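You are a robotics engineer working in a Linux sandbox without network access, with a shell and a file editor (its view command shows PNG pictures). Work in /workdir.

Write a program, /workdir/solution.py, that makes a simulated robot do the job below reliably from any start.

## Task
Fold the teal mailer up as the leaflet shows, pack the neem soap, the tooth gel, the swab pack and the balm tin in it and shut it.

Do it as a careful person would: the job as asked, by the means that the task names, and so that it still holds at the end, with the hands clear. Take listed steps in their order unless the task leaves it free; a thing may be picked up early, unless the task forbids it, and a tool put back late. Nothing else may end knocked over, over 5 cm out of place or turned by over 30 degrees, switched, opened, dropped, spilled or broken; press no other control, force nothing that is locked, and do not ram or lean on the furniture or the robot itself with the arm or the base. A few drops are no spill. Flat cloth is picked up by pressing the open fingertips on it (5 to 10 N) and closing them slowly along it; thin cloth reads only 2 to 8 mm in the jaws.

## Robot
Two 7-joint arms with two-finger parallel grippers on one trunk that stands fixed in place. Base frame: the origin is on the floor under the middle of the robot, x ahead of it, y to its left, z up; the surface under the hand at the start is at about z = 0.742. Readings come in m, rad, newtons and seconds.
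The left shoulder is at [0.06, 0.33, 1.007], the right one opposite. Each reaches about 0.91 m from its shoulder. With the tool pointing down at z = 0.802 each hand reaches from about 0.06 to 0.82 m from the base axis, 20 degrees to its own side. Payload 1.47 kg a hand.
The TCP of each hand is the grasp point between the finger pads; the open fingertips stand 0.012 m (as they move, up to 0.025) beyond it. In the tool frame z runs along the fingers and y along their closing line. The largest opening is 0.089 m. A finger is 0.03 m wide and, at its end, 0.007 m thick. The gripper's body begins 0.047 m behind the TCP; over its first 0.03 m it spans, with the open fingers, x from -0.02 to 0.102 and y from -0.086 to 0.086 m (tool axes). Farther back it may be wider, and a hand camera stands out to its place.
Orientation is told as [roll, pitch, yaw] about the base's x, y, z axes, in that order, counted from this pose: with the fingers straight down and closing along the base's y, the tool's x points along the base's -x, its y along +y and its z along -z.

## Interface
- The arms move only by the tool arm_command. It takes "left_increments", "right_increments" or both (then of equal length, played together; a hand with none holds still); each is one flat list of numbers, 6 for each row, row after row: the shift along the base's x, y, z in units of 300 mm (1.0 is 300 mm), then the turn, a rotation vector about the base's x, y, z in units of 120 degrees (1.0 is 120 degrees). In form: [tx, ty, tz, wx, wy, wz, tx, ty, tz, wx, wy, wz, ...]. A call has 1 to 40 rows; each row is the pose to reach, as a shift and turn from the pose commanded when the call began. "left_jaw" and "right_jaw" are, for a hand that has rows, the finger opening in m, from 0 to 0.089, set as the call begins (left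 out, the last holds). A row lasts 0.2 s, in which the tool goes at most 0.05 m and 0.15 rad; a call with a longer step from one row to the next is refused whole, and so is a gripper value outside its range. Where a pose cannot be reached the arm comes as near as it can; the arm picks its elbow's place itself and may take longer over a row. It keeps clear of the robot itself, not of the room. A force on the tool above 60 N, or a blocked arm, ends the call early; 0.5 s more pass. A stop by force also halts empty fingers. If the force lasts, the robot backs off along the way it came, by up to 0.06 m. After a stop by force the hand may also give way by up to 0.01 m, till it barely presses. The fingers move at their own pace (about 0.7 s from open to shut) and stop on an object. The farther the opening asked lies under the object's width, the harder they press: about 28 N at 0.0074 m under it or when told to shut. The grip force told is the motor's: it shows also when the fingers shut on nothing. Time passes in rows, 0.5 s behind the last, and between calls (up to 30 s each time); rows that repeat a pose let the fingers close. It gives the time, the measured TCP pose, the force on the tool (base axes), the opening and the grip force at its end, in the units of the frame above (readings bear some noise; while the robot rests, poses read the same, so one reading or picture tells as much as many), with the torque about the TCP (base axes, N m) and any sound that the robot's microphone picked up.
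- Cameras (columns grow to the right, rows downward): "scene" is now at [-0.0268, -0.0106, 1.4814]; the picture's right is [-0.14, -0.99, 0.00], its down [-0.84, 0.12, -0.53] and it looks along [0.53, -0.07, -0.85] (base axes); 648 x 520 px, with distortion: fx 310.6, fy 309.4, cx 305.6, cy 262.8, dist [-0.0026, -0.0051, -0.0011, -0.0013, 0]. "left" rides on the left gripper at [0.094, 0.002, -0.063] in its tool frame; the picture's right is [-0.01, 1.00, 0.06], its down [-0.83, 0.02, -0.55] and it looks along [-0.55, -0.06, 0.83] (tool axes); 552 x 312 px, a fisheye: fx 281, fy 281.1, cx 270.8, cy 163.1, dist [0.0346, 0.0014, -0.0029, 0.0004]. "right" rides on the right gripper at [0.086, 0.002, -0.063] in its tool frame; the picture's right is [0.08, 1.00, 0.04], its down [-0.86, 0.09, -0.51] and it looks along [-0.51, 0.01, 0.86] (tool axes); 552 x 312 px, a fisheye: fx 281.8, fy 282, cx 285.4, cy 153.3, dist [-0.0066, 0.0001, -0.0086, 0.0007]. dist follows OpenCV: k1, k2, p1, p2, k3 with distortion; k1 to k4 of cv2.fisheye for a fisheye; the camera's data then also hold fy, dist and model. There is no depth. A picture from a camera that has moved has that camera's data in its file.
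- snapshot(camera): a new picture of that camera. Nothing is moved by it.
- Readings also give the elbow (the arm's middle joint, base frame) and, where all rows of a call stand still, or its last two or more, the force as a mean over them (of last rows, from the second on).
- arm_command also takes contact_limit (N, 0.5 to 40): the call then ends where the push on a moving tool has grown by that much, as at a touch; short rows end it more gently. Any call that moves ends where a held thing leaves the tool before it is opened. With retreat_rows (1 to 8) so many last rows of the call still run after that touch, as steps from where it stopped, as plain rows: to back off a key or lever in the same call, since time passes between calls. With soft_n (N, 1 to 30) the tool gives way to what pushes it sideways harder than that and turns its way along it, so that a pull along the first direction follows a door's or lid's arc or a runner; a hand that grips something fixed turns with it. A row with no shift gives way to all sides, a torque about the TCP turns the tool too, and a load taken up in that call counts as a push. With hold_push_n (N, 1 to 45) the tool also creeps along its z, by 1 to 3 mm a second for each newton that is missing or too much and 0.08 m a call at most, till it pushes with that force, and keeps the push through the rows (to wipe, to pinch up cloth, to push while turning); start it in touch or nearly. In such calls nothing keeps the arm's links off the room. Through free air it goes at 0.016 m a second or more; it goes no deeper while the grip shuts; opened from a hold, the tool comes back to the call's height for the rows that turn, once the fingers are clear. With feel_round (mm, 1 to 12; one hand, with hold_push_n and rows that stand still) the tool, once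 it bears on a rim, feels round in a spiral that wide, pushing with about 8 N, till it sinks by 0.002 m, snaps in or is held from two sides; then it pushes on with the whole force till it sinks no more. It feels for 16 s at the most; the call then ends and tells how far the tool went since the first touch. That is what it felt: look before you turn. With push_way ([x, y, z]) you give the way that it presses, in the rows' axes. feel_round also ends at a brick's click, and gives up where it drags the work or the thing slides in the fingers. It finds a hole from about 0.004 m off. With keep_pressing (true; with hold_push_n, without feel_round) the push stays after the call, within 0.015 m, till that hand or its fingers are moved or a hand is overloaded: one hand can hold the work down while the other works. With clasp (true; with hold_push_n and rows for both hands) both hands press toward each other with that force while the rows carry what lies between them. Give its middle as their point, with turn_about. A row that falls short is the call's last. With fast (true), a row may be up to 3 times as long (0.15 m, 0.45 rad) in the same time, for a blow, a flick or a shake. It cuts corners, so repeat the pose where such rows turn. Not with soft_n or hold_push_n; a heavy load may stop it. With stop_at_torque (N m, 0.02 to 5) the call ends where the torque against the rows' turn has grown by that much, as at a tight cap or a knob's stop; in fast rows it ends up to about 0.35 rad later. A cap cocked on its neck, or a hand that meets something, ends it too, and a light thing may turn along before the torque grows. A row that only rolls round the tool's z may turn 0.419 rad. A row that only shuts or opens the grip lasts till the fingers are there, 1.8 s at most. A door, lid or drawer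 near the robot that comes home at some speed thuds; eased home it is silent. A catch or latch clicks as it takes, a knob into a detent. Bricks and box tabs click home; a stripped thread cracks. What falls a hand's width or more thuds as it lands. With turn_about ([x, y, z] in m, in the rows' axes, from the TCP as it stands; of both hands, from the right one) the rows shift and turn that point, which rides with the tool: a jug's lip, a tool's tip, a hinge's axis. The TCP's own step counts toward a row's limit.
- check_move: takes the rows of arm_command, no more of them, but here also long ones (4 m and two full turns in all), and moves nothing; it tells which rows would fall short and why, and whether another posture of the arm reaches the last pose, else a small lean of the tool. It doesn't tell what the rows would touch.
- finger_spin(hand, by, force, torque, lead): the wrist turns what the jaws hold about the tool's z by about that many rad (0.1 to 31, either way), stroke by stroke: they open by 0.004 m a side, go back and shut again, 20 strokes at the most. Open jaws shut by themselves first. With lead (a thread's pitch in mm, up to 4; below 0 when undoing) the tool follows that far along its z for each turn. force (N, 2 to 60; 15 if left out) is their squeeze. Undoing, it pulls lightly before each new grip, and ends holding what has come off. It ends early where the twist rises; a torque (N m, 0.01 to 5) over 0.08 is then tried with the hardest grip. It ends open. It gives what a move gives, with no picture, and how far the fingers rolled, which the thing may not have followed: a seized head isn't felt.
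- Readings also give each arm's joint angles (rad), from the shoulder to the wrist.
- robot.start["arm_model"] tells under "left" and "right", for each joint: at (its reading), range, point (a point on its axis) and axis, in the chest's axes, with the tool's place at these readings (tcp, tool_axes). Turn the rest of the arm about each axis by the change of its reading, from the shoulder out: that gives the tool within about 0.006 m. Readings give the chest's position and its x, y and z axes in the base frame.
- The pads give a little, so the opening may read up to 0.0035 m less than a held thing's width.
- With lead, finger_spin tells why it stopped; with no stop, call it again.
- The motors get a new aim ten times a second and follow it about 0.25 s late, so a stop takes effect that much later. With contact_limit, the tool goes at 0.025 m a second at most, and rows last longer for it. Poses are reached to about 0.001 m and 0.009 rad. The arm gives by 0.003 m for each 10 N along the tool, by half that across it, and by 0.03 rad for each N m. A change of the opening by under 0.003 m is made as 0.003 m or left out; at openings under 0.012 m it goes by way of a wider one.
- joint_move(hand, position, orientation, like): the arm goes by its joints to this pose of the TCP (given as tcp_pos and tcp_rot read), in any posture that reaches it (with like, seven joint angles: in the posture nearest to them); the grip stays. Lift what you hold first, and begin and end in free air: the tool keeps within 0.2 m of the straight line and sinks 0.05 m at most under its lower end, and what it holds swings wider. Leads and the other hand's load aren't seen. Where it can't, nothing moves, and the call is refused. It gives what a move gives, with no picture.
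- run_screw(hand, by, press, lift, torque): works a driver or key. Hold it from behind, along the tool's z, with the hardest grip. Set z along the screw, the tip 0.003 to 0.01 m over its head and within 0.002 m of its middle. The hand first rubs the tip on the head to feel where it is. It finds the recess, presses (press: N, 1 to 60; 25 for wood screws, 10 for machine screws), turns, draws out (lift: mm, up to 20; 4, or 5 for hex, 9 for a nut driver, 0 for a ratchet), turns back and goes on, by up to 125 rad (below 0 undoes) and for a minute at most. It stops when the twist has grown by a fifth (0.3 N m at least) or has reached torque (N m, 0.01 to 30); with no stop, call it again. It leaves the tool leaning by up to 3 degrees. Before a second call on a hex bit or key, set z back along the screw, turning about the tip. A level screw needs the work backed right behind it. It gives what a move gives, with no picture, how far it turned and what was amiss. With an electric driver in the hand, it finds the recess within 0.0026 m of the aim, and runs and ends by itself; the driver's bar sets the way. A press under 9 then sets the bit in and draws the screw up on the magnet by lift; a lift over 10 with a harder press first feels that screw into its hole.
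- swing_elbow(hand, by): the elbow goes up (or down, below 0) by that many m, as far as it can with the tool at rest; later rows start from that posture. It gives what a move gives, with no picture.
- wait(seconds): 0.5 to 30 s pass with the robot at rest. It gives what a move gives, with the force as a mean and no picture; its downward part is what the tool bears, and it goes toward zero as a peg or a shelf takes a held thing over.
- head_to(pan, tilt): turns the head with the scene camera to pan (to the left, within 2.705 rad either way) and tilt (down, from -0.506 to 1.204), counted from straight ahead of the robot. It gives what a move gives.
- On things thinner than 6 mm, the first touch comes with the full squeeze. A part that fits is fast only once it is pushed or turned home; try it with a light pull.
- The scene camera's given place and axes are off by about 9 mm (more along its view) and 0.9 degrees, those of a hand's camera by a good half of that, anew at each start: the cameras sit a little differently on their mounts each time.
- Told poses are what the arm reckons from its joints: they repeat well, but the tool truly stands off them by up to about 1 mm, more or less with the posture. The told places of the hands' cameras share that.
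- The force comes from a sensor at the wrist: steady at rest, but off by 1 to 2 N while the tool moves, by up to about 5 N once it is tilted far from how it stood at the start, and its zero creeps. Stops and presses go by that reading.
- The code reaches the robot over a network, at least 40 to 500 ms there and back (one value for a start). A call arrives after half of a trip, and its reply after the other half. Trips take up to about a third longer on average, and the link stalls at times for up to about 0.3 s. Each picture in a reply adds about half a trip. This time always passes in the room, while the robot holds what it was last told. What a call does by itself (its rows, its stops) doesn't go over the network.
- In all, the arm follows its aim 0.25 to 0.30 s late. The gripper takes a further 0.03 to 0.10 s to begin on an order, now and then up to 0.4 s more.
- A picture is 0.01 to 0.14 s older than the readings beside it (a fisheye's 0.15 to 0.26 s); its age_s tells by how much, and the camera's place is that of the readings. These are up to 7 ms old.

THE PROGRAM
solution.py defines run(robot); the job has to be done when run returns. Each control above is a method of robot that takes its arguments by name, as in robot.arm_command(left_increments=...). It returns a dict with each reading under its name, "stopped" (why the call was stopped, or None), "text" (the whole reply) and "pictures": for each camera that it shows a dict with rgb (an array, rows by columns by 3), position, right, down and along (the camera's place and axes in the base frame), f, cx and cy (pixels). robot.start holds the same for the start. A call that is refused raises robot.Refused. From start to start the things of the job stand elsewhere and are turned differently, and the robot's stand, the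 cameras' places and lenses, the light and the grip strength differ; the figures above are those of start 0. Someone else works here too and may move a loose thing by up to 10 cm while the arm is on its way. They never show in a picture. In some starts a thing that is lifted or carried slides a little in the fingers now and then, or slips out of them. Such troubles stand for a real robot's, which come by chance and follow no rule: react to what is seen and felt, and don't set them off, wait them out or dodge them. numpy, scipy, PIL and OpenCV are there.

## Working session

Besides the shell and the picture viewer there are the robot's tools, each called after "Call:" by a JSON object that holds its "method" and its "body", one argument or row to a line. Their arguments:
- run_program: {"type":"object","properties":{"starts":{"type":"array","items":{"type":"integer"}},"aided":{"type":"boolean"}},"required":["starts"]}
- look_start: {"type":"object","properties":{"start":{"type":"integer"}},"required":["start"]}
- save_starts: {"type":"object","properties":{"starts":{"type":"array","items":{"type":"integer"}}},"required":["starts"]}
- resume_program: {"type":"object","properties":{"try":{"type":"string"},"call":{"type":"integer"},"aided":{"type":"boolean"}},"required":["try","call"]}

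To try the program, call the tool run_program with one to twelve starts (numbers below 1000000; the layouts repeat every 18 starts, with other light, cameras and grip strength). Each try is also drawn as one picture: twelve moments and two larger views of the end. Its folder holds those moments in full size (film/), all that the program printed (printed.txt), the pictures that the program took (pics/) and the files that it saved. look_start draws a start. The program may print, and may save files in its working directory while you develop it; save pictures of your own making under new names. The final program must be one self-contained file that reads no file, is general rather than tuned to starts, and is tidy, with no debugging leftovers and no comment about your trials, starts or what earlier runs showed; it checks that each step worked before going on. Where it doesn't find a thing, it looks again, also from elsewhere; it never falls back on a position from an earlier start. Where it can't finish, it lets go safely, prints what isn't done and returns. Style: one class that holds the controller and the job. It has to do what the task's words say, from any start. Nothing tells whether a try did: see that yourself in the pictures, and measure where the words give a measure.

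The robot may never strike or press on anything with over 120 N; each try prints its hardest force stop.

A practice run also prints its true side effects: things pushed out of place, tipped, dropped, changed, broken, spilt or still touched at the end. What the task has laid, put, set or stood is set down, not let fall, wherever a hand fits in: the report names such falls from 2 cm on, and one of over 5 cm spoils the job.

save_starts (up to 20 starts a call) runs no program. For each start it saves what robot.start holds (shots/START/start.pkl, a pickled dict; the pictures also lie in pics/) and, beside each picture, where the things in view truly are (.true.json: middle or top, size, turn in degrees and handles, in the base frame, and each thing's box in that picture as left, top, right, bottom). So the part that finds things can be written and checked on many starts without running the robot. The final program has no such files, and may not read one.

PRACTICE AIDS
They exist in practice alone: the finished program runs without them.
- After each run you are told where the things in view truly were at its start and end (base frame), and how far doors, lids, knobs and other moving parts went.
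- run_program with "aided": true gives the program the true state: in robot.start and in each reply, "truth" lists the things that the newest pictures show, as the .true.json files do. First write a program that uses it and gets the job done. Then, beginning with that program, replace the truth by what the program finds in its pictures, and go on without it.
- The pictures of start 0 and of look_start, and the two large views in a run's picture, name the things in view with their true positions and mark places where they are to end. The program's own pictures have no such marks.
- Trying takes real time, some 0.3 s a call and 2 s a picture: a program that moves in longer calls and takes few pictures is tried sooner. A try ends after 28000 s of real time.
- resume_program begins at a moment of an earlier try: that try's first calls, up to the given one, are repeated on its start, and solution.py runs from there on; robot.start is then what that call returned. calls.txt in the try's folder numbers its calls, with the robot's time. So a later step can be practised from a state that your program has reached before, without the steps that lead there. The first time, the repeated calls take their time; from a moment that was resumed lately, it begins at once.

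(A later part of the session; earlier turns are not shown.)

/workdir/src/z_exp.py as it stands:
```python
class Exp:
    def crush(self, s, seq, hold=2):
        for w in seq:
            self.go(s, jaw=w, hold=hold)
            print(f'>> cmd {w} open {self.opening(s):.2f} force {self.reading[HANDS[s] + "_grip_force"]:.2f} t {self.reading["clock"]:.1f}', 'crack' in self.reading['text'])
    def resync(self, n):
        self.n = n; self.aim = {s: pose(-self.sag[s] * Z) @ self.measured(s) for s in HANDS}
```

```bash
cd /workdir && wc -l src/*.py && cat mk.py && cat src/a_head.py src/b_motion.py
```

```text
  140 src/a_head.py
  135 src/b_motion.py
  211 src/c_vision.py
  177 src/d_survey.py
  149 src/e_goods.py
   73 src/f_slide.py
  230 src/g_fold.py
  108 src/h_pack.py
  134 src/i_shut.py
   57 src/y_job.py
  102 src/z_dev.py
    7 src/z_exp.py
 1523 total
#!/usr/bin/env python3
"""mk.py final | mk.py 'stmt; stmt' [run call]"""
import sys,glob,py_compile
src=''.join(open(f).read() for f in sorted(glob.glob('/workdir/src/[a-y]_*.py')))
if sys.argv[1]!='final':
    src+=open('/workdir/src/z_exp.py').read()+open('/workdir/src/z_dev.py').read()
    blob=None
    if len(sys.argv)>2: blob=open(glob.glob(f'/workdir/runs/{sys.argv[2]}*/state{sys.argv[3]}.pkl')[0],'rb').read()
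    src+=f'STATE = {blob!r}\ndef script(j):\n'
    for st in sys.argv[1].split(';'):
        st=st.strip(); src+=f'    j.{st}; j.mark({st!r})\n'
open('/workdir/solution.py','w').write(src); py_compile.compile('/workdir/solution.py',doraise=True)
"""Fold a flat roll-end mailer, pack four toiletries in it and shut it.

Lengths are in mm, angles in degrees, poses are 4x4 matrices in the base frame.
The mailer's frame lies on the table under the middle of its floor, with u to
the right, v toward the lid and z up.  A hand, or a side of the mailer, is named
by its sign: +1 is right, -1 is left.

A crease keeps only about 0.6 of the angle at which it was held, so each panel
that has to stand by itself is bent far past upright and held there a while.
"""
from functools import partial

import cv2
import numpy as np
from scipy.spatial.transform import Rotation

RIGHT, LEFT = 1, -1
HANDS = {RIGHT: "right", LEFT: "left"}
U, V, Z = np.eye(3)

# The mailer: board thickness, creases round the floor, height of the walls.
BOARD, SIDE, END, WALL = 3.0, 98.2, 52.4, 49.0
RIM = WALL + BOARD / 2
LID = 102.0
SIDE_MIDDLE, INSIDE_U, INSIDE_V = 94.75, 89.8, 50.9
HUB = 37 * V  # the middle of the smallest circle round the flat blank
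DWELL = 25    # rows for which a bent crease is held
TRIES = 5     # for each step of the job

# Its panels: parent, direction in which each lies from its crease, outline when flat.
EAR = [(94.8, 55.5), (141, 56), (144, 60), (144, 84), (120, 98.5), (94.8, 100)]
WING = [(87, 104.5), (95, 105.5), (105, 111), (117, 124), (128.5, 147), (128.5, 183), (87, 197.5)]
FLAP = [(83, 203.2), (83, 225), (79, 238), (71, 245), (60, 247)]
PANELS = {
    "floor": (None, V, [(SIDE, -END), (SIDE, END), (-SIDE, END), (-SIDE, -END)]),
    "front": ("floor", -V, [(94.8, -END), (94.8, -100.8), (-94.8, -100.8), (-94.8, -END)]),
    "back": ("floor", V, [(94.8, END), (94.8, 101.3), (-94.8, 101.3), (-94.8, END)]),
    "lid": ("back", V, [(87, 101.3), (87, 203.2), (-87, 203.2), (-87, 101.3)]),
    "flap": ("lid", V, FLAP + [(-u, v) for u, v in FLAP[::-1]]),
    **{(name, s): (parent, s * U, [(s * u, v) for u, v in outline])
       for s in HANDS for name, parent, outline in (
           ("front ear", "front", [(u, -v) for u, v in EAR]),
           ("back ear", "back", EAR),
           ("wing", "lid", WING),
           ("outer", "floor", [(SIDE, -54), (147.2, -54), (147.2, 54), (SIDE, 54)]),
           ("top", ("outer", s), [(147.2, -50), (154.1, -50), (154.1, 50), (147.2, 50)]),
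           ("inner", ("top", s), [(154.1, -50), (203, -46.5), (203, 46.5), (154.1, 50)]))},
}

# Colours: least and greatest hue, least saturation.  Sizes are nominal and get measured.
TEAL, BEIGE = (145, 200, 0.28), (-20, 100, 0.03)
SOAP, GEL, SWABS, TIN = "neem soap", "tooth gel", "swab pack", "balm tin"
COLOURS = {SOAP: (78, 135, 0.3), GEL: (-20, 20, 0.5), SWABS: (201, 250, 0.2), TIN: (28, 58, 0.6)}
SIZES = {SOAP: (68, 42, 20), GEL: (93, 27, 20), SWABS: (76, 36, 18), TIN: (48, 48, 18)}
# How each is gripped for packing: lean and shift toward the robot, away from the lid, and depth.
GRIPS = {SWABS: (17, 7, 10), SOAP: (15, 12, 8), TIN: (0, 0, 11), GEL: (0, 0, 11)}

# A finger: half its width, its thickness at the tip and 10 mm farther up.
FINGER_HALF, FINGER_TIP, FINGER_SHANK = 15.0, 7.0, 13.3
OPEN, JAW_STEP = 88.5, 3.1  # the widest opening of the jaws and the least change of it
SHOULDERS = {s: np.array([60, -330 * s, 1007]) for s in HANDS}

# The map of the table: x and y of each cell.
CELL = 3
GRID = np.moveaxis(np.mgrid[100:1050:CELL, -700:700:CELL, 0:1], 0, -1)[:, :, 0].astype(float)


def pose(position=(0, 0, 0), turn=(0, 0, 0)):
    """The pose with this position and this rotation vector."""
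    matrix = np.eye(4)
    matrix[:3, :3] = cv2.Rodrigues(np.radians(np.array(turn, float)))[0]
    matrix[:3, 3] = position
    return matrix


def about(point, turn):
    """The motion that turns by a rotation vector about a point."""
    return pose(point, turn) @ pose(-np.array(point, float))


def apply(matrix, points):
    return np.asarray(points, float) @ matrix[:3, :3].T + matrix[:3, 3]


def between(start, end):
    """The shift and the rotation vector from one pose to another."""
    turn = Rotation.from_matrix(end[:3, :3] @ start[:3, :3].T)
    return end[:3, 3] - start[:3, 3], np.degrees(turn.as_rotvec())


def heading(matrix):
    """How far a frame is turned from the one whose v points straight ahead."""
    return np.degrees(np.arctan2(matrix[1, 1], matrix[0, 1]))


def cos_sin(angle):
    return np.array([np.cos(np.radians(angle)), np.sin(np.radians(angle))])


def unit(vectors):
    return vectors / (np.linalg.norm(vectors, axis=-1, keepdims=True) + 1e-12)


def tip_length(opening):
    """How far the fingertips stand beyond the TCP."""
    return np.sqrt(55.0 ** 2 - (opening / 2 - 9.0) ** 2) - 29.9


DOWN = pose(turn=180 * V)


def tool(u, v, z, yaw=0, lean=(0, 0), opening=0, spot=(0, 0, 0)):
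    """The TCP pose that puts a spot of the fingers (tool axes, from between the tips) at u, v, z.

    At yaw 0 the jaws close along u and the camera is toward -v; lean tips the wrist toward +u, +v.
    """
    return (pose((u, v, z), (-lean[1], lean[0], 0)) @ pose(turn=(90 + yaw) * Z) @ DOWN
            @ pose(-np.array(spot, float) - tip_length(opening) * Z))


class MailerJob:
    """Drives the robot through the job.  A step that goes wrong raises RuntimeError."""

    def __init__(self, robot):
        self.robot = robot
        self.reading = robot.start
        self.arms = robot.start["arm_model"]
        self.aim = {s: self.measured(s) for s in HANDS}      # where each hand is told to be
        self.sag = {s: 0.0 for s in HANDS}                   # error of each hand's told height
        self.mounts = {name: np.zeros(6) for name in ("scene", "left", "right")}  # camera errors
        self.table = 742.0                                   # height of the table top
        self.edge = None                                     # its near edge, x as a polynomial of y
        self.box = None                                      # pose of the mailer
        self.angles = {name: 0.0 for name in PANELS}         # its creases
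        self.sizes = {name: np.array(size, float) for name, size in SIZES.items()}
        self.overbend = 155                                  # how far the back wall is pressed over
        self.pinch = 21.0                                    # how closely the wings are pinched to the lid
        self.clicks = 0                                      # how many have been heard
        self.carrying = None                                 # the hand that holds a good

    # ------------------------------------------------------------------ motion

    def measured(self, s):
        matrix = pose(1000 * np.array(self.reading[HANDS[s] + "_tcp_pos"]))
        matrix[:3, :3] = Rotation.from_euler("xyz", self.reading[HANDS[s] + "_tcp_rot"]).as_matrix()
        return matrix @ DOWN

    def opening(self, s):
        return 1000 * self.reading[HANDS[s] + "_gripper_width"]

    def fingertips(self, s):
        return apply(self.measured(s), tip_length(self.opening(s)) * Z) - self.sag[s] * Z

    def at(self, *place, **how):
        """A tool pose given in the mailer's frame."""
        return self.box @ tool(*place, **how)

    def shifted(self, matrix, u=0, v=0, z=0):
        return pose(self.box[:3, :3] @ (u, v, z)) @ matrix

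    def call(self, control, **arguments):
        """Run one control of the robot and return why it stopped early, if it did."""
        try:
            self.reading = getattr(self.robot, control)(**arguments)
        except self.robot.Refused as refusal:
            raise RuntimeError(f"a move was refused: {refusal}") from refusal
        self.clicks += self.reading["text"].count("click")
        short = [s for s in HANDS if HANDS[s] + " hand out of reach" in self.reading["text"]]
        for s in HANDS if self.reading["stopped"] else short:
            self.aim[s] = pose(-self.sag[s] * Z) @ self.measured(s)
        if short:
            raise RuntimeError(f"the {HANDS[short[0]]} hand fell short of its aim")
        return self.reading["stopped"]

    def move(self, paths, jaws=None, step=40, hold=0, touch=None):
        """Take hands along equally long lists of poses, at most step mm a row.

        hold adds rows at rest.  With touch (N) the move ends at a contact and returns True.
        """
        rows, last = [], dict(self.aim)
        for goals in zip(*paths.values()):
            legs = {s: between(last[s], goal) for s, goal in zip(paths, goals)}
            count = int(max(max(np.linalg.norm(shift) / step, np.linalg.norm(turn) / 7.5)
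                            for shift, turn in legs.values()) - 1e-6) + 1
            rows += [{s: pose(shift * part) @ about(last[s][:3, 3], turn * part) @ last[s]
                      for s, (shift, turn) in legs.items()} for part in np.arange(1, count + 1) / count]
            last = rows[-1]
        rows += [last] * hold
        options = {HANDS[s] + "_jaw": float(np.clip(width, 0, OPEN)) / 1000 for s, width in (jaws or {}).items()}
        if touch:
            options["contact_limit"] = touch
        while rows:
            batch, before = rows[:40], dict(self.aim)
            for s in batch[0]:
                legs = [between(self.aim[s], row[s]) for row in batch]
                options[HANDS[s] + "_increments"] = np.ravel([(shift / 300, turn / 120) for shift, turn in legs]).tolist()
            stopped = self.call("arm_command", **options)
            if not stopped:
                self.aim.update(batch[-1])
                rows = rows[40:]
            elif "left the tool" in stopped and not self.carrying:
                # Card that springs off the fingers reads as a lost load: go on from that row.
                rows = [{**before, **row} for row in rows[min(int(stopped.split()[3]), len(batch)) - 1:]]
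            elif touch and "left the tool" not in stopped:
                return True
            else:
                raise RuntimeError(stopped)
        return False

    def go(self, s, *path, jaw=None, **how):
        """move() for one hand; without a path it stays where it is."""
        return self.move({s: path or [self.aim[s]]}, None if jaw is None else {s: jaw}, **how)

    def reach(self, s, *path):
        """Go slowly where nothing should be in the way."""
        if self.go(s, *path, step=5, touch=6):
            raise RuntimeError(f"the {HANDS[s]} hand met something on its way")

    def posture(self, s, goal):
        """Joint angles that reach the goal with the elbow straight up, and how far they miss it."""
        arm = {key: np.array(value) for key, value in self.arms[HANDS[s]].items()}
        chest = np.array(self.reading["chest position"])
        points, axes = 1000 * (arm["point"] + chest), unit(arm["axis"])
        home = pose(1000 * (arm["tcp"] + chest), np.degrees(Rotation.from_matrix(arm["tool_axes"].T).as_rotvec()))
        wrist = apply(goal, -250 * Z) - points[1]
        found = []
        for roll in (-2, 0, 2):
            joints = np.array([s * np.arctan2(wrist[1], wrist[0]), 0, 0, 2.1, 0, 1, roll])
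            for _ in range(30):
                chain, lines = np.eye(4), []
                for point, axis, angle in zip(points, axes, np.degrees(joints - arm["at"])):
                    lines.append((apply(chain, point), chain[:3, :3] @ axis))
                    chain = chain @ about(point, axis * angle)
                reached = chain @ home
                shift, turn = between(reached, goal)
                slopes = np.array([[*np.cross(axis, reached[:3, 3] - point) / 1000, *axis] for point, axis in lines]).T
                slopes[:, 2] = 0
                change = slopes.T @ np.linalg.solve(slopes @ slopes.T + 1e-4 * np.eye(6), [*shift / 1000, *np.radians(turn)])
                joints = np.clip(joints + change / max(1, abs(change).max() / 0.3), *arm["range"].T)
                if abs(change).max() < 1e-3:
                    break
            found.append((joints, np.linalg.norm(shift) + np.linalg.norm(turn)))
        return min(found, key=lambda entry: round(entry[1]) + abs(entry[0][4]) / 10)

    def swing(self, s, goal):
        """Go through free air by the joints, which also unwinds the wrist."""
        shift, turn = between(self.aim[s], goal)
        if np.linalg.norm(shift) + np.linalg.norm(turn) < 1:
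            return
        angles = Rotation.from_matrix((goal @ DOWN)[:3, :3]).as_euler("xyz")
        stopped = self.call("joint_move", hand=HANDS[s], position=((goal[:3, 3] + self.sag[s] * Z) / 1000).tolist(),
                            orientation=angles.tolist(), like=self.posture(s, goal)[0].tolist())
        if stopped:
            raise RuntimeError(stopped)
        self.aim[s] = goal

    def stand_back(self, *hands):
        """Take hands up and out of the head camera's view of the table."""
        for s in hands or HANDS:
            self.swing(s, pose((340, -400 * s, self.table + 260), -60 * s * Z) @ DOWN)

    def lookout(self, s):
        """The pose beside the half-folded mailer in which a hand waits, with its camera on the mailer."""
        return self.at(230 * s, 0, 120, yaw=-90 * s, lean=(70 * s, 0))

    def beside(self, s, matrix):
        """The pose with the fingertips of lookout(), turned like the given one."""
        return pose(apply(self.lookout(s) - matrix, tip_length(0) * Z)) @ matrix

    def come_in(self, s, *path, **how):
        self.swing(s, self.beside(s, path[0]))
        self.go(s, *path, **how)

    def withdraw(self, s, *path):
        self.go(s, *path, self.beside(s, (self.aim[s], *path)[-1]))
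```

```bash
cd /workdir && cat src/i_shut.py src/y_job.py
```

```text
    # ------------------------------------------------------------------ the lid

    def fold_flap(self):
        """The right hand takes the tuck flap from the side and rolls it forward."""
        def grip(angle, u=68):
            return self.box @ about(crease, angle * U) @ tool(u, crease[1], crease[2] + 34, yaw=90, lean=(89, 0))

        self.inspect({"flap": 2, "lid": 2}, {"flap": 45, "lid": 2}, {"flap": 80, "lid": 2})
        crease, start = apply(self.panel_poses(np.eye(4), self.angles)["flap"], (0, FLAP[0][1], 0)), int(self.angles["flap"])
        self.take_front(LEFT)
        self.go(RIGHT, pose(70 * Z) @ self.aim[RIGHT], jaw=40)
        self.swing(RIGHT, grip(start, 230))
        self.go(RIGHT, grip(start, 110))
        self.reach(RIGHT, grip(start))
        self.go(RIGHT, jaw=0, hold=3)
        if not 1 < self.opening(RIGHT) < 2 * BOARD:
            raise RuntimeError("the tuck flap is not in the jaws")
        self.go(RIGHT, *map(grip, range(start, 143, 5)), hold=DWELL)
        self.go(RIGHT, *map(grip, range(135, 80, -5)))
        self.go(RIGHT, jaw=30, hold=2)
        self.go(RIGHT, grip(85, 230))
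        self.leave_front(LEFT)
        self.inspect({"flap": 80, "lid": 2}, {"flap": 2, "lid": 2})
        if self.angles["flap"] < 60:
            raise RuntimeError("the tuck flap does not stay folded")

    def fold_wing(self, s):
        """Push a wing round with one finger, then pinch it against the lid."""
        def fingers(u, ahead, opening=40):
            return (self.box @ about((0, END, RIM), tilt * U)
                    @ tool(s * u, END - ahead + opening / 2, 104, yaw=-90 * s, lean=(89 * s, 0), opening=opening))

        def arc(angle):
            c, n = cos_sin(angle)
            return fingers(WING[0][0] + 34 * c + 1.5 * n, 34 * n - 1.5 * c - FINGER_TIP)

        tilt = self.angles["lid"] * (self.angles["lid"] > 7)
        self.take_front(-s, lean=35 + tilt)
        self.come_in(s, fingers(160, -30), fingers(121, -25), jaw=40)
        self.go(s, *map(arc, range(10, 91, 10)), step=10, hold=1)
        self.go(s, fingers(72, 28), fingers(60, 21), fingers(46, 18), step=5, hold=1)
        # The jaws close before the hand follows: a wing that is let spring back jams between them.
        for u, opening in ((44, 33), (42, 27), (40, self.pinch)):
            self.go(s, jaw=opening, hold=1)
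            self.go(s, fingers(u, self.pinch - 2, opening))
        jammed = self.opening(s) > self.pinch + 2.5
        self.go(s, hold=0 if jammed else DWELL)
        self.go(s, fingers(46, 58, 62), jaw=62, step=5, hold=2)
        self.withdraw(s, fingers(135, 58, 62))
        self.leave_front(-s)
        self.inspect({("wing", s): 89}, {("wing", s): 45}, {("wing", s): 2})
        if jammed or self.angles["wing", s] < 83:
            raise RuntimeError(f"the {HANDS[s]} wing does not stay folded")

    def on_lid(self, angle, radius=LID - 1.5):
        """The upright right hand on the lid when that is folded by this angle."""
        c, n = cos_sin(angle)
        return self.at(0, END - 2.5 - radius * n, RIM + radius * c, opening=40)

    def over_lid(self):
        self.go(RIGHT, pose(100 * Z) @ self.aim[RIGHT], jaw=40)
        self.swing(RIGHT, self.shifted(self.on_lid(0, 170), u=150))
        self.locate()
        self.go(RIGHT, self.on_lid(0, 170))

    def lower_lid(self):
        """Break the lid's crease, pressing on its top edge so that the mailer is not shoved; False if a wing catches."""
        start = 5 * int(max(self.angles["lid"], 0) / 5)
        self.over_lid()
        self.go(RIGHT, self.on_lid(start, 125))
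        self.go(RIGHT, self.on_lid(start), step=5, hold=1)
        free = not self.go(RIGHT, *map(self.on_lid, range(start + 5, 81, 5)), touch=12)
        if free:
            self.go(RIGHT, hold=DWELL)
            self.go(RIGHT, *map(self.on_lid, range(70, 29, -10)))
        self.go(RIGHT, self.on_lid(30, 150), self.shifted(self.on_lid(30, 150), u=200))
        return free

    def tuck_lid(self):
        """With the left hand behind the mailer, bend the flap in and steer it behind the front wall."""
        def backstop(u, gap, z):
            return self.at(u, END + gap, z, yaw=180, lean=(-18, 27), opening=56, spot=-FINGER_HALF * U)

        def over_crease(angle, along, lean=47.5, gap=0, opening=50):
            """The rear fingertip on the lid, this far from its hinge, and the front one on the flap."""
            return (self.box @ about((0, END, RIM), max(angle, start) * U)
                    @ tool(0, END + 1.5 + gap, RIM + along, yaw=-90, lean=(0, lean), opening=opening, spot=opening / 2 * V))

        start = self.angles["lid"]
        self.come_in(LEFT, backstop(-160, 30, 60), backstop(0, 25, 40), jaw=56, step=25)
        self.go(LEFT, backstop(0, 3, 33), step=8, hold=1)
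        self.swing(RIGHT, self.shifted(over_crease(start, 95, gap=8), u=200, z=50))
        self.confirm_place()
        self.go(RIGHT, self.shifted(over_crease(start, 95, gap=8), z=50), over_crease(start, 95, gap=8), jaw=50)
        self.go(RIGHT, over_crease(start, 74, gap=2), step=8, hold=1)
        self.go(RIGHT, over_crease(55, 66), over_crease(60, 56), over_crease(62, 51), over_crease(72, 51), step=3, hold=1)
        if self.opening(RIGHT) > 54:
            raise RuntimeError("the tuck flap catches on the front wall")
        self.go(RIGHT, over_crease(74, 51, 54), step=3, hold=1)
        self.go(RIGHT, over_crease(76, 51, 58, opening=58), jaw=58, hold=1)
        self.go(RIGHT, over_crease(80, 51, 72, opening=72), jaw=72, step=4, hold=1)
        self.go(RIGHT, over_crease(94, 51, 100, opening=72), step=4, hold=DWELL)
        self.withdraw(RIGHT, pose(90 * Z) @ self.aim[RIGHT])
        self.withdraw(LEFT, backstop(0, 25, 45), backstop(-160, 30, 60))

    def press_lid(self):
        self.over_lid()
        self.go(RIGHT, pose(65 * Z) @ self.on_lid(90, 76))
        self.go(RIGHT, pose(-12 * Z) @ self.on_lid(90, 76), step=3, touch=8)
        self.go(RIGHT, hold=DWELL)
        if self.fingertips(RIGHT)[2] > self.table + RIM + 4:
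            raise RuntimeError("the lid does not go down all the way")
        self.withdraw(RIGHT, pose(90 * Z) @ self.aim[RIGHT])

    def shut_lid(self):
        states = [{"lid": angle} for angle in (2, 18, 30, 40, 48, 56, 72, 81, 91)]
        self.inspect(*states)
        if self.angles["lid"] < 38:
            if not self.lower_lid():
                self.inspect(*states)
                for s in HANDS if self.angles["lid"] < 26 else ():
                    self.pinch -= 0.75
                    self.fold_wing(s)
                raise RuntimeError("a wing caught on its wall")
            self.inspect(*states)
        if 38 <= self.angles["lid"] < 66:
            self.tuck_lid()
            self.inspect(*states)
        if self.angles["lid"] >= 66:
            self.press_lid()
            self.inspect(*states)
        if self.angles["lid"] < 81:
            raise RuntimeError("the lid does not stay shut")

    # ------------------------------------------------------------------ the job

    def let_go(self):
        """Set down what is carried, open the jaws and draw both hands clear."""
        for s in HANDS:
            if self.fingertips(s)[2] > self.table + 220:
                continue
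            try:
                if self.carrying == s:
                    self.go(s, pose((self.table - self.fingertips(s)[2]) * Z) @ self.aim[s], step=4, touch=3)
                self.release(s, 14)
                backed = self.aim[s] @ pose(-90 * Z)
                self.go(s, backed, pose(40 * Z) @ backed, step=15)
            except RuntimeError as trouble:
                self.carrying = None
                print(f"while letting go: {trouble}")
        self.stand_back()

    def attempt(self, step, *arguments):
        """Run a step; if it goes wrong, let go and try it again."""
        for tries_left in range(TRIES - 1, -1, -1):
            try:
                return step(*arguments)
            except RuntimeError as trouble:
                self.let_go()
                if not tries_left:
                    raise
                print(f"{trouble}; trying again")

    def plan(self):
        """The steps of the job: what each achieves, its method and its arguments."""
        return [("finding the mailer", self.survey),
                ("folding the front wall", self.fold_front),
                ("lifting the lid", self.lift_lid),
                ("folding the back wall", self.fold_back),
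                *((f"folding the {HANDS[s]} ears", self.fold_ears, s) for s in (RIGHT, LEFT)),
                *((f"locking the {HANDS[s]} wall", self.fold_side, s) for s in (LEFT, RIGHT)),
                *((f"packing the {name}", self.pack, name) for name in GRIPS),
                ("folding the tuck flap", self.fold_flap),
                *((f"folding the {HANDS[s]} wing", self.fold_wing, s) for s in (RIGHT, LEFT)),
                ("shutting the lid", self.shut_lid),
                ("taking the hands away", self.stand_back)]

    def run(self):
        steps = self.plan()
        try:
            while steps:
                self.attempt(*steps[0][1:])
                del steps[0]
            print("The mailer is folded, packed and shut.")
        except RuntimeError as trouble:
            print(f"Stopped: {trouble}.  Not done: {', '.join(step[0] for step in steps)}.")


def run(robot):
    MailerJob(robot).run()
```

```bash
cd /workdir && cat src/d_survey.py src/e_goods.py src/f_slide.py
```

```text
    def find_edge(self, shot):
        """The table's near edge: the straight line along which the picture turns from dark to bright."""
        bright = self.from_above(shot, 0).sum(axis=2)
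        x, y = np.meshgrid(np.arange(190.0, 600.0), np.arange(-400.0, 400.0, 8), indexing="ij")
        lines = []
        for slope in np.arange(-0.45, 0.45, 0.01):
            cells = (np.stack([y, x + slope * y], -1) - GRID[0, 0, 1::-1]) / CELL
            strips = self.sample(bright, cells)
            rise = np.median(strips[6:] - strips[:-6], axis=1)
            lines.append((rise.max(), slope, rise))
        strongest, slope, rise = max(lines, key=lambda line: line[0])
        if strongest < 0.03:
            raise RuntimeError("the table's edge was not found")
        # The table's side shows as a second step just short of the top's own edge.
        steps = [k for k in range(rise.argmax(), min(rise.argmax() + 22, len(rise) - 1))
                 if rise[k] >= max(rise[k - 1], rise[k + 1], 0.25 * strongest)]
        return np.poly1d([slope, x[steps[-1] + 3, 0]])

    def masks(self, image, name):
        """Two guesses at a good's pixels: its colour, and all that joins this and is not table, such as glare."""
        own = cv2.medianBlur(self.coloured(image, COLOURS[name]), 3)
        tint = image / (image.sum(axis=2, keepdims=True) + 0.001)
        table = np.median([*tint[self.coloured(image, BEIGE) > 0][::50], tint[0, 0]], axis=0)
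        labels = cv2.connectedComponents(own | (np.linalg.norm(tint - table, axis=2) > 0.06))[1]
        return own, own | cv2.erode(np.isin(labels, labels[own > 0]).astype(np.uint8), None)

    def spot_goods(self, shot, names, floor=0.0):
        """Rough poses (u along the length, origin under the middle) of the named goods that a picture shows."""
        view, inward = self.from_above(shot, floor + 13), GRID[..., 0] - self.edge(GRID[..., 1])
        goods = {}
        for name in names:
            length, width, _ = self.sizes[name]
            matches = []
            for mask in self.masks(view, name) * ((inward > -30) & (inward < 560)):
                for operation, size in ((cv2.MORPH_CLOSE, 5), (cv2.MORPH_OPEN, 3), (cv2.MORPH_CLOSE, 15)):
                    mask = cv2.morphologyEx(mask, operation, cv2.getStructuringElement(cv2.MORPH_ELLIPSE, (size, size)))
                for contour in cv2.findContours(mask, cv2.RETR_EXTERNAL, cv2.CHAIN_APPROX_SIMPLE)[0]:
                    middle, sides, turn = cv2.minAreaRect((contour[:, 0, ::-1] * CELL + GRID[0, 0, :2]).astype(np.float32))
                    misfit = abs(max(sides) - length) + abs(min(sides) - width)
                    if misfit < 0.5 * (length + width):
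                        matches.append((misfit, pose((*middle, self.table + floor), (turn + 90 * (sides[1] > sides[0])) * Z)))
            if matches:
                goods[name] = min(matches, key=lambda match: match[0])[1]
        return goods

    def fit_good(self, shot, name, good, spread):
        """Refine a good's pose and size; spread gives the freedom of shift, turn and scale (percent).

        An eighth parameter takes up how far blur widens the good in the picture.
        """
        if name == TIN:
            rim = cos_sin(np.arange(0, 360, 15)).T / 2
        else:
            rim = np.array([(1, 1), (-1, 1), (-1, -1), (1, -1)]) / 2
        corners = np.array([(*corner, z) for corner in rim for z in (0, 1)])

        def unpack(x):
            return good @ pose(x[:3], x[3:6]), self.sizes[name] * (1 + x[6] / 100 * (U + V))

        def pixels(x):
            placed, size = unpack(x)
            return self.project(shot, self.camera(shot), apply(placed, corners * size))

        def silhouette(mask):
            near, image = np.zeros((2, *mask.shape), np.uint8)
            cv2.fillConvexPoly(near, cv2.convexHull(pixels(np.zeros(7)).astype(np.int32)), 1)
            blob = cv2.findNonZero(cv2.morphologyEx(cv2.dilate(near, np.ones((41, 41))) * mask, cv2.MORPH_OPEN, None))
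            if blob is not None:
                cv2.fillConvexPoly(image, cv2.convexHull(blob), 1)
            return cv2.GaussianBlur(image.astype(np.float32), (0, 0), 1)

        def trace(image, x):
            points = pixels(x)
            hull = cv2.convexHull(points.astype(np.float32), returnPoints=False)[:, 0]
            marks, normals = [], []
            for a, b in zip(hull, np.roll(hull, -1)):
                count = 1 + int(np.linalg.norm(points[b] - points[a]) / 4)
                marks += [corners[a] + (corners[b] - corners[a]) * (k + 0.5) / count for k in range(count)]
                normals += [unit(points[b] - points[a])[::-1] * (1, -1)] * count

            def outline_at(values):
                placed, size = unpack(values)
                return self.project(shot, self.camera(shot), apply(placed, marks * size)) + values[7] * np.array(normals)

            yield image, outline_at, np.array(normals)

        best, share = max((self.fit(partial(trace, silhouette(mask)), np.zeros(8), np.add((*spread, 1), 0.01), (16, 12, 8, 5, 3, 3))
                           for mask in self.masks(shot["rgb"], name)), key=lambda fit: fit[1])
        return (*unpack(best), share)

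    # ------------------------------------------------------------------ survey

    def look_for_blank(self):
        """Turn the head until it sees the flat blank, and return its rough pose."""
        for pan in (0, 0.3, -0.3):
            self.call("head_to", pan=pan, tilt=1.0)
            shot = self.snap("scene")
            box = self.search_mailer(shot)
            if self.coloured(self.from_above(shot, 0), TEAL)[self.footprint(box) > 0].mean() > 0.7:
                return box
        raise RuntimeError("the flat mailer was not found")

    def survey(self):
        """Find the table's height by touch, then the errors of the cameras and the table's edge."""
        self.stand_back()
        self.box = self.look_for_blank()
        middle, heights, shots = apply(self.box, HUB), {}, []
        for s in HANDS:
            way = (SHOULDERS[s] - middle) * (1, 1, 0)

            def over(toward, height, yaw):
                return pose(middle + toward * unit(way) + height * Z, -s * yaw * Z) @ DOWN

            self.swing(s, over(60, 100, 40))
            self.go(s, over(60, 50, 40), jaw=0, step=15, hold=1)
            if not self.go(s, over(60, 0, 40), step=2.5, touch=4):
                raise RuntimeError("the table was not felt")
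            heights[s] = self.fingertips(s)[2] + self.sag[s] - BOARD
            self.go(s, over(60, 120, 40), jaw=OPEN)
            nearer = max(40, np.linalg.norm(way) - 520)
            for view in (over(nearer, 210, 10), over(nearer + 60, 130, 90), over(nearer, 210, 175)):
                self.swing(s, view)
                self.go(s, hold=1)
                shots.append(self.snap(HANDS[s]))
            self.stand_back(s)
        shots.append(self.snap("scene"))
        if np.linalg.norm(between(self.search_mailer(shots[-1]), self.box)[0]) > 8 or np.ptp([*heights.values()]) > 2.5:
            raise RuntimeError("the blank moved while it was measured")
        self.table = np.mean([*heights.values()])
        self.sag = {s: heights[s] - self.table for s in HANDS}
        self.aim = {s: pose(-self.sag[s] * Z) @ self.measured(s) for s in HANDS}
        self.box = self.search_mailer(shots[0])
        self.calibrate(shots)
        self.edge = self.find_edge(shots[-1])

    def locate(self, *states, hands=()):
        """Measure where the mailer is and which of some states (crease angles) it is in."""
        loose = [wall for wall in ("front", "back") if self.angles[wall] % 90]
        for _ in range(2):
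            shots = [self.snap(name) for name in ("scene", *(HANDS[s] for s in hands))]

            def best(start, guesses, *others):
                fits = [self.fit_mailer(shots, start, guess) for guess in guesses]
                return min([*fits, *others], key=lambda fit: self.misfit(shots, *fit))

            expected = [{**self.angles, **state} for state in states or [{}]]
            found, anywhere = best(self.box, expected), self.search_mailer(shots[0])
            if max(map(np.linalg.norm, between(found[0], anywhere))) > 5:
                found = best(anywhere, expected, found)
            for wall in loose:
                if found[2] < 0.6:  # this wall may have been knocked
                    found = best(anywhere, [{**found[1], wall: angle} for angle in (55, 70, 85, 95)], found)
            box, angles, share = found
            if share > 0.45:
                if hands:  # their cameras are nearer, so the head camera learns from them
                    alone = self.fit_mailer(shots[:1], box, angles)[0]
                    self.mounts["scene"][:3] += np.clip((box - alone)[:3, 3], -1, 1) @ shots[0]["pose"][:3, :3]
                self.box = box
                measured = "back", *(loose if hands else ()), *(states[0] if states else ())
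                self.angles.update({name: angles[name] for name in measured})
                return
        raise RuntimeError("the mailer does not look as it should")

    def confirm_place(self):
        """Once a hand is on the mailer, make sure that nobody moved it meanwhile."""
        expected = self.box
        self.locate()
        shift, turn = between(expected, self.box)
        if np.linalg.norm(shift) > 8 or np.linalg.norm(turn) > 4:
            raise RuntimeError("the mailer has moved")

    def inspect(self, *states):
        """locate() with all three cameras."""
        for s in HANDS:
            self.swing(s, self.lookout(s))
        self.move({s: [self.aim[s]] for s in HANDS}, dict.fromkeys(HANDS, OPEN), hold=2)
        self.locate(*states, hands=HANDS)
    # ------------------------------------------------------------------ handling goods

    def find_goods(self, names):
        """Rough poses of goods on the table, by the head camera and, for those it misses, the hand cameras."""
        self.stand_back()
        goods = self.spot_goods(self.snap("scene"), names)
        for s, x in ((RIGHT, 420), (LEFT, 420), (RIGHT, 560), (LEFT, 560)):
            if len(goods) < len(names):
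                self.swing(s, pose((x, -300 * s, self.table + 280), -25 * s * Z) @ DOWN)
                self.go(s, jaw=OPEN, hold=2)
                goods = {**self.spot_goods(self.snap(HANDS[s]), names), **goods}
                self.stand_back(s)
        for name in names:
            if name not in goods:
                raise RuntimeError(f"the {name} was not found")
        return goods

    @staticmethod
    def viewpoint(good, yaw, lean, aside=0):
        return good @ pose(turn=yaw * Z) @ tool(aside, -1.5 * lean, 95, lean=(0, -lean), opening=OPEN)

    def reachable(self, s, good, yaw, lean):
        """Whether a hand can both look at a good and grip it in this way."""
        goals = self.viewpoint(good, yaw, lean), good @ pose(turn=yaw * Z) @ tool(0, -lean, 8, lean=(0, -lean))
        return all(miss < 1 and 0.35 < joints[3] < 2.8 and abs(joints[6]) < 2.9
                   for joints, miss in (self.posture(s, goal) for goal in goals))

    def room_for_fingers(self, name, goods, yaw):
        """The gap between the open fingers, at this yaw round a good, and the other goods."""
        out = np.abs(cos_sin(yaw) if name != TIN else U[:2]) @ self.sizes[name][:2] / 2 + 7
        fingers = [(side * (out + u), v, 0) for side in (1, -1) for u in (0, FINGER_SHANK) for v in (-FINGER_HALF, 0, FINGER_HALF)]
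        fingers = apply(goods[name] @ pose(turn=yaw * Z), fingers)
        return min([(abs(apply(np.linalg.inv(place), fingers)[:, :2]) - self.sizes[other][:2] / 2).max(axis=1).min()
                    for other, place in goods.items() if other != name] + [15])

    def look_at(self, s, name, good, yaw, lean, floor):
        """A good's exact pose and size by a hand camera, from another side if it has moved or glares."""
        for aside in (0, 70, -70, 0, 70, -70):
            self.swing(s, self.viewpoint(good, yaw, lean, aside))
            self.go(s, jaw=OPEN, hold=2)
            shot = self.snap(HANDS[s])
            seen = self.spot_goods(shot, [name], floor).get(name)
            if seen is None:
                continue
            turn = 0 if name == TIN else (heading(seen) - heading(good) + 90) % 180 - 90
            seen = pose(seen[:3, 3] - good[:3, 3]) @ good @ pose(turn=turn * Z)
            seen, size, share = self.fit_good(shot, name, seen, (6, 6, 0, 0, 0, 10, 5))
            moved, good = np.linalg.norm(between(good, seen)[0]), seen
            if moved < 15 and share > 0.65:
                return good, size
        raise RuntimeError(f"the {name} could not be made out")

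    def pick(self, s, name, good, grip, floor=0.0):
        """Take a good and lift it a little; returns its pose in the hand.

        grip is (yaw, lean toward the camera, shift toward the camera, depth of the fingertips).
        """
        yaw, lean, offset, depth = grip
        good, size = self.look_at(s, name, good, yaw, lean, floor)
        width = size[0] if name == TIN or yaw % 180 == 0 else size[1]
        grasp = good @ pose(turn=yaw * Z) @ tool(0, -offset, size[2] - depth, lean=(0, -lean), opening=width)
        self.go(s, pose(25 * Z) @ grasp, jaw=width + 14)
        self.reach(s, grasp)
        self.sizes[name] = size * (Z + (U + V) * self.squeeze(s, name, width) / width)
        self.carrying = s
        self.go(s, pose(30 * Z) @ grasp, step=12, hold=1)
        return np.linalg.inv(grasp) @ good

    def grip_force(self, s):
        return self.reading[HANDS[s] + "_grip_force"]

    def squeeze(self, s, name, width):
        """Close the jaws until they hold a good, and return its width.

        Their least step could crush a light carton, so they back off and close a little farther each time.
        """
        soft = name in (SWABS, GEL)
        jaw = min(1.03 * width + 2, OPEN - JAW_STEP)
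        while jaw > width - 7:
            self.go(s, jaw=jaw, hold=3)
            if self.opening(s) > jaw + 2 and self.grip_force(s) < 1:
                self.go(s, hold=3)
            if self.grip_force(s) > (1.3 if soft else 8):
                return self.opening(s) + 0.5
            if soft:
                closer = 0.8 if self.grip_force(s) < 0.6 else 0.5
                self.go(s, jaw=jaw + JAW_STEP, hold=1)
            jaw -= closer if soft else JAW_STEP
        raise RuntimeError(f"the jaws did not take the {name}")

    def release(self, s, by):
        if self.carrying == s:
            self.carrying = None
        self.go(s, jaw=self.opening(s) + by, hold=2)

    def parking_space(self, name, goods):
        """For each cell of GRID, how much room a good lying there leaves to the work and to the other goods."""
        x, y = GRID[..., 0], GRID[..., 1]
        ahead = x - self.bench()[0, 3]
        taken = (abs(y) < 270) | ((y < 0) & (y > -350) & (ahead > 150))
        for box in self.route()[::3]:
            taken |= cv2.dilate(self.footprint(box), np.ones((11, 11))) > 0
        radius = {key: np.linalg.norm(size[:2]) / 2 for key, size in self.sizes.items()}
        room = CELL * cv2.distanceTransform((~taken).astype(np.uint8), cv2.DIST_L2, 5)
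        for other, place in goods.items():
            if other != name:
                room = np.minimum(room, np.hypot(x - place[0, 3], y - place[1, 3]) - radius[other] - 20)
        stretch = np.hypot(x - SHOULDERS[LEFT][0], abs(y) - SHOULDERS[LEFT][1])
        return np.min([room - radius[name], stretch - 350, 610 - stretch], axis=0)

    def park(self, name, goods):
        """Put a good aside on the nearest bare spot that is out of the way."""
        good = goods[name]
        s = LEFT if good[1, 3] > 0 else RIGHT
        view = cv2.GaussianBlur(self.from_above(self.snap("scene"), 0), (0, 0), 1)
        rough = cv2.morphologyEx(view, cv2.MORPH_GRADIENT, np.ones((3, 3))).max(axis=2) > 0.12 * view.max(axis=2)
        way = np.linalg.norm(GRID[..., :2] - good[:2, 3], axis=2)
        bare = CELL * cv2.distanceTransform((~rough | (way < 70)).astype(np.uint8), cv2.DIST_L2, 5) > 60
        inward = GRID[..., 0] - self.edge(GRID[..., 1])
        free = bare & (self.parking_space(name, goods) > 12) & (abs(inward - 200) < 135) & (abs(GRID[..., 1] + 400 * s) < 115)
        if not free.any():
            raise RuntimeError(f"there is no room to put the {name} aside")
        shift = (GRID[free][way[free].argmin()] - good[:3, 3]) * (1, 1, 0)
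        yaws = {TIN: range(0, 360, 30), SOAP: (90, 270, 0, 180)}.get(name, (90, 270))
        yaws = sorted(yaws, key=lambda yaw: abs((heading(good) + yaw + 90 * s + 180) % 360 - 180) / 90
                      - self.room_for_fingers(name, goods, yaw))
        grips = ((yaw, lean, 0, 12 - abs(lean) / 8) for lean in (0, 25, -25) for yaw in yaws
                 if self.reachable(s, good, yaw, lean) and self.reachable(s, pose(shift) @ good, yaw, lean))
        grip = next(grips, None)
        if grip is None:
            raise RuntimeError(f"the {name} is out of reach")
        held = self.pick(s, name, good, grip)
        shift += (good[:3, 3] - (self.aim[s] @ held)[:3, 3]) * (1, 1, 0)
        self.go(s, pose(shift) @ self.aim[s], step=25)
        self.go(s, pose(-30 * Z) @ self.aim[s], step=6)
        self.release(s, 12)
        self.go(s, pose(90 * Z) @ self.aim[s])

    def make_room(self, names):
        """Put aside each good that lies in the way of the work or is hard to get at."""
        for _ in range(3 * len(names)):
            goods = self.find_goods(names)
            cells = {name: tuple(np.round((place[:2, 3] - GRID[0, 0, :2]) / CELL).astype(int)) for name, place in goods.items()}
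            awkward = [name for name in names if self.parking_space(name, goods)[cells[name]] < 0]
            if not awkward:
                return goods
            self.park(min(awkward, key=lambda name: self.parking_space(name, {})[cells[name]]), goods)
        raise RuntimeError("the goods could not be put aside")

    # ------------------------------------------------------------------ sliding the flat blank

    def upright_frame(self, x, y):
        return pose((x, y, self.table), -90 * Z)

    def brink(self):
        """Where the blank's front wall overhangs the table, so that a finger gets under it."""
        x = self.edge(15) + 64
        return self.upright_frame(x, np.interp(x, (320, 400), (70, 30)))

    def bench(self):
        """Where the mailer stands for the rest of the job: farther out once its lid is off the table."""
        roomy = min(self.edge(0) + 190, 470) if self.angles["back"] > 60 else 405
        return self.upright_frame(max(roomy, *(self.edge([-150, 150]) + 75)), 0)

    def route(self):
        """Poses by which the flat blank gets to the brink: to the middle, round, then forward; none once it is there."""
        goal, yaw = self.brink(), heading(self.box)
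        if self.angles["front"] > 40 or abs(yaw) < 5 and np.all(abs(goal - self.box)[:2, 3] < (11, 20)):
            return []
        stops = [(apply(self.box, HUB), yaw)]
        if abs(yaw) > 6:
            ahead = (max(goal[0, 3], 405) + HUB[1], max(self.edge(0) + 180, 440))
            stops += [((np.interp(abs(turned), (5, 50), ahead), 0, self.table), turned) for turned in (yaw, np.clip(yaw, -50, 50), 0)]
        stops = [np.array([*place, turned]) for place, turned in stops + [(apply(goal, HUB), 0)]]
        steps = [step for a, b in zip(stops, stops[1:])
                 for step in np.linspace(a, b, 1 + int(np.ceil(np.linalg.norm((b - a) * (1, 1, 1, 3.6)) / 8)))[1:]]
        return [pose(step[:3], (step[3] - 90) * Z) @ pose(-HUB) for step in stops[:1] + steps]

    def stroke_length(self, route, corners):
        """How many poses of the route the hands can follow with their fingers in these corners."""
        only_pushes = min(corners[LEFT][1], corners[RIGHT][1]) > 0
        for count, box in enumerate(route):
            tips = {s: apply(box, (*corners[s], 0)) for s in HANDS}
            for s, tip in tips.items():
                before = apply(route[max(count - 1, 0)], (*corners[s], 0))
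                inward, inward_before = tip[0] - self.edge(tip[1]), before[0] - self.edge(before[1])
                if (tips[LEFT][1] - tips[RIGHT][1] < 130 or not 320 < np.linalg.norm((tip - SHOULDERS[s])[:2]) < 690
                        or -25 < inward_before < min(inward - 0.5, -5) or only_pushes and (tip - before) @ box[:3, 1] > 0.5):
                    return count
        return len(route)

    def slide_to_brink(self):
        """Slide and turn the blank with a finger of each hand in an inner corner of its outline."""
        pairs = [{s: (s * 153, 71) for s in HANDS}]
        pairs += [{s: (side * u, v), -s: (-side * 153, -71)} for u, v in ((153, 71), (92, 221)) for side in (1, -1) for s in HANDS]
        for _ in range(10):
            self.stand_back()
            self.locate()
            self.make_room(list(SIZES))
            route = self.route()
            if not route:
                return
            corners = max(pairs, key=lambda pair: self.stroke_length(route, pair))
            route = route[:self.stroke_length(route, corners)]
            if len(route) < 2:
                break
            midway = heading(route[0] + route[-1])
            yaws = {s: 180 * round((-135 * s - midway) / 180) for s in HANDS}

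            def finger(s, box, z, gap=0):
                return box @ tool(*(corners[s] + gap * np.sign(corners[s])), z, yaw=yaws[s])

            for s in HANDS:
                self.swing(s, finger(s, self.box, 90, 4))
            self.move({s: [finger(s, self.box, 15, 4)] for s in HANDS}, dict.fromkeys(HANDS, 0), step=20)
            self.move({s: [finger(s, self.box, -1, 4)] for s in HANDS}, step=4)
            if max(self.fingertips(s)[2] for s in HANDS) < self.table + 1.8:
                self.move({s: [finger(s, box, -1) for box in route] for s in HANDS}, step=8.5, hold=1)
                self.box = route[-1]
            self.move({s: [finger(s, self.box, 15, 3), finger(s, self.box, 90, 4)] for s in HANDS})
        raise RuntimeError("the blank could not be brought to the table's edge")
```

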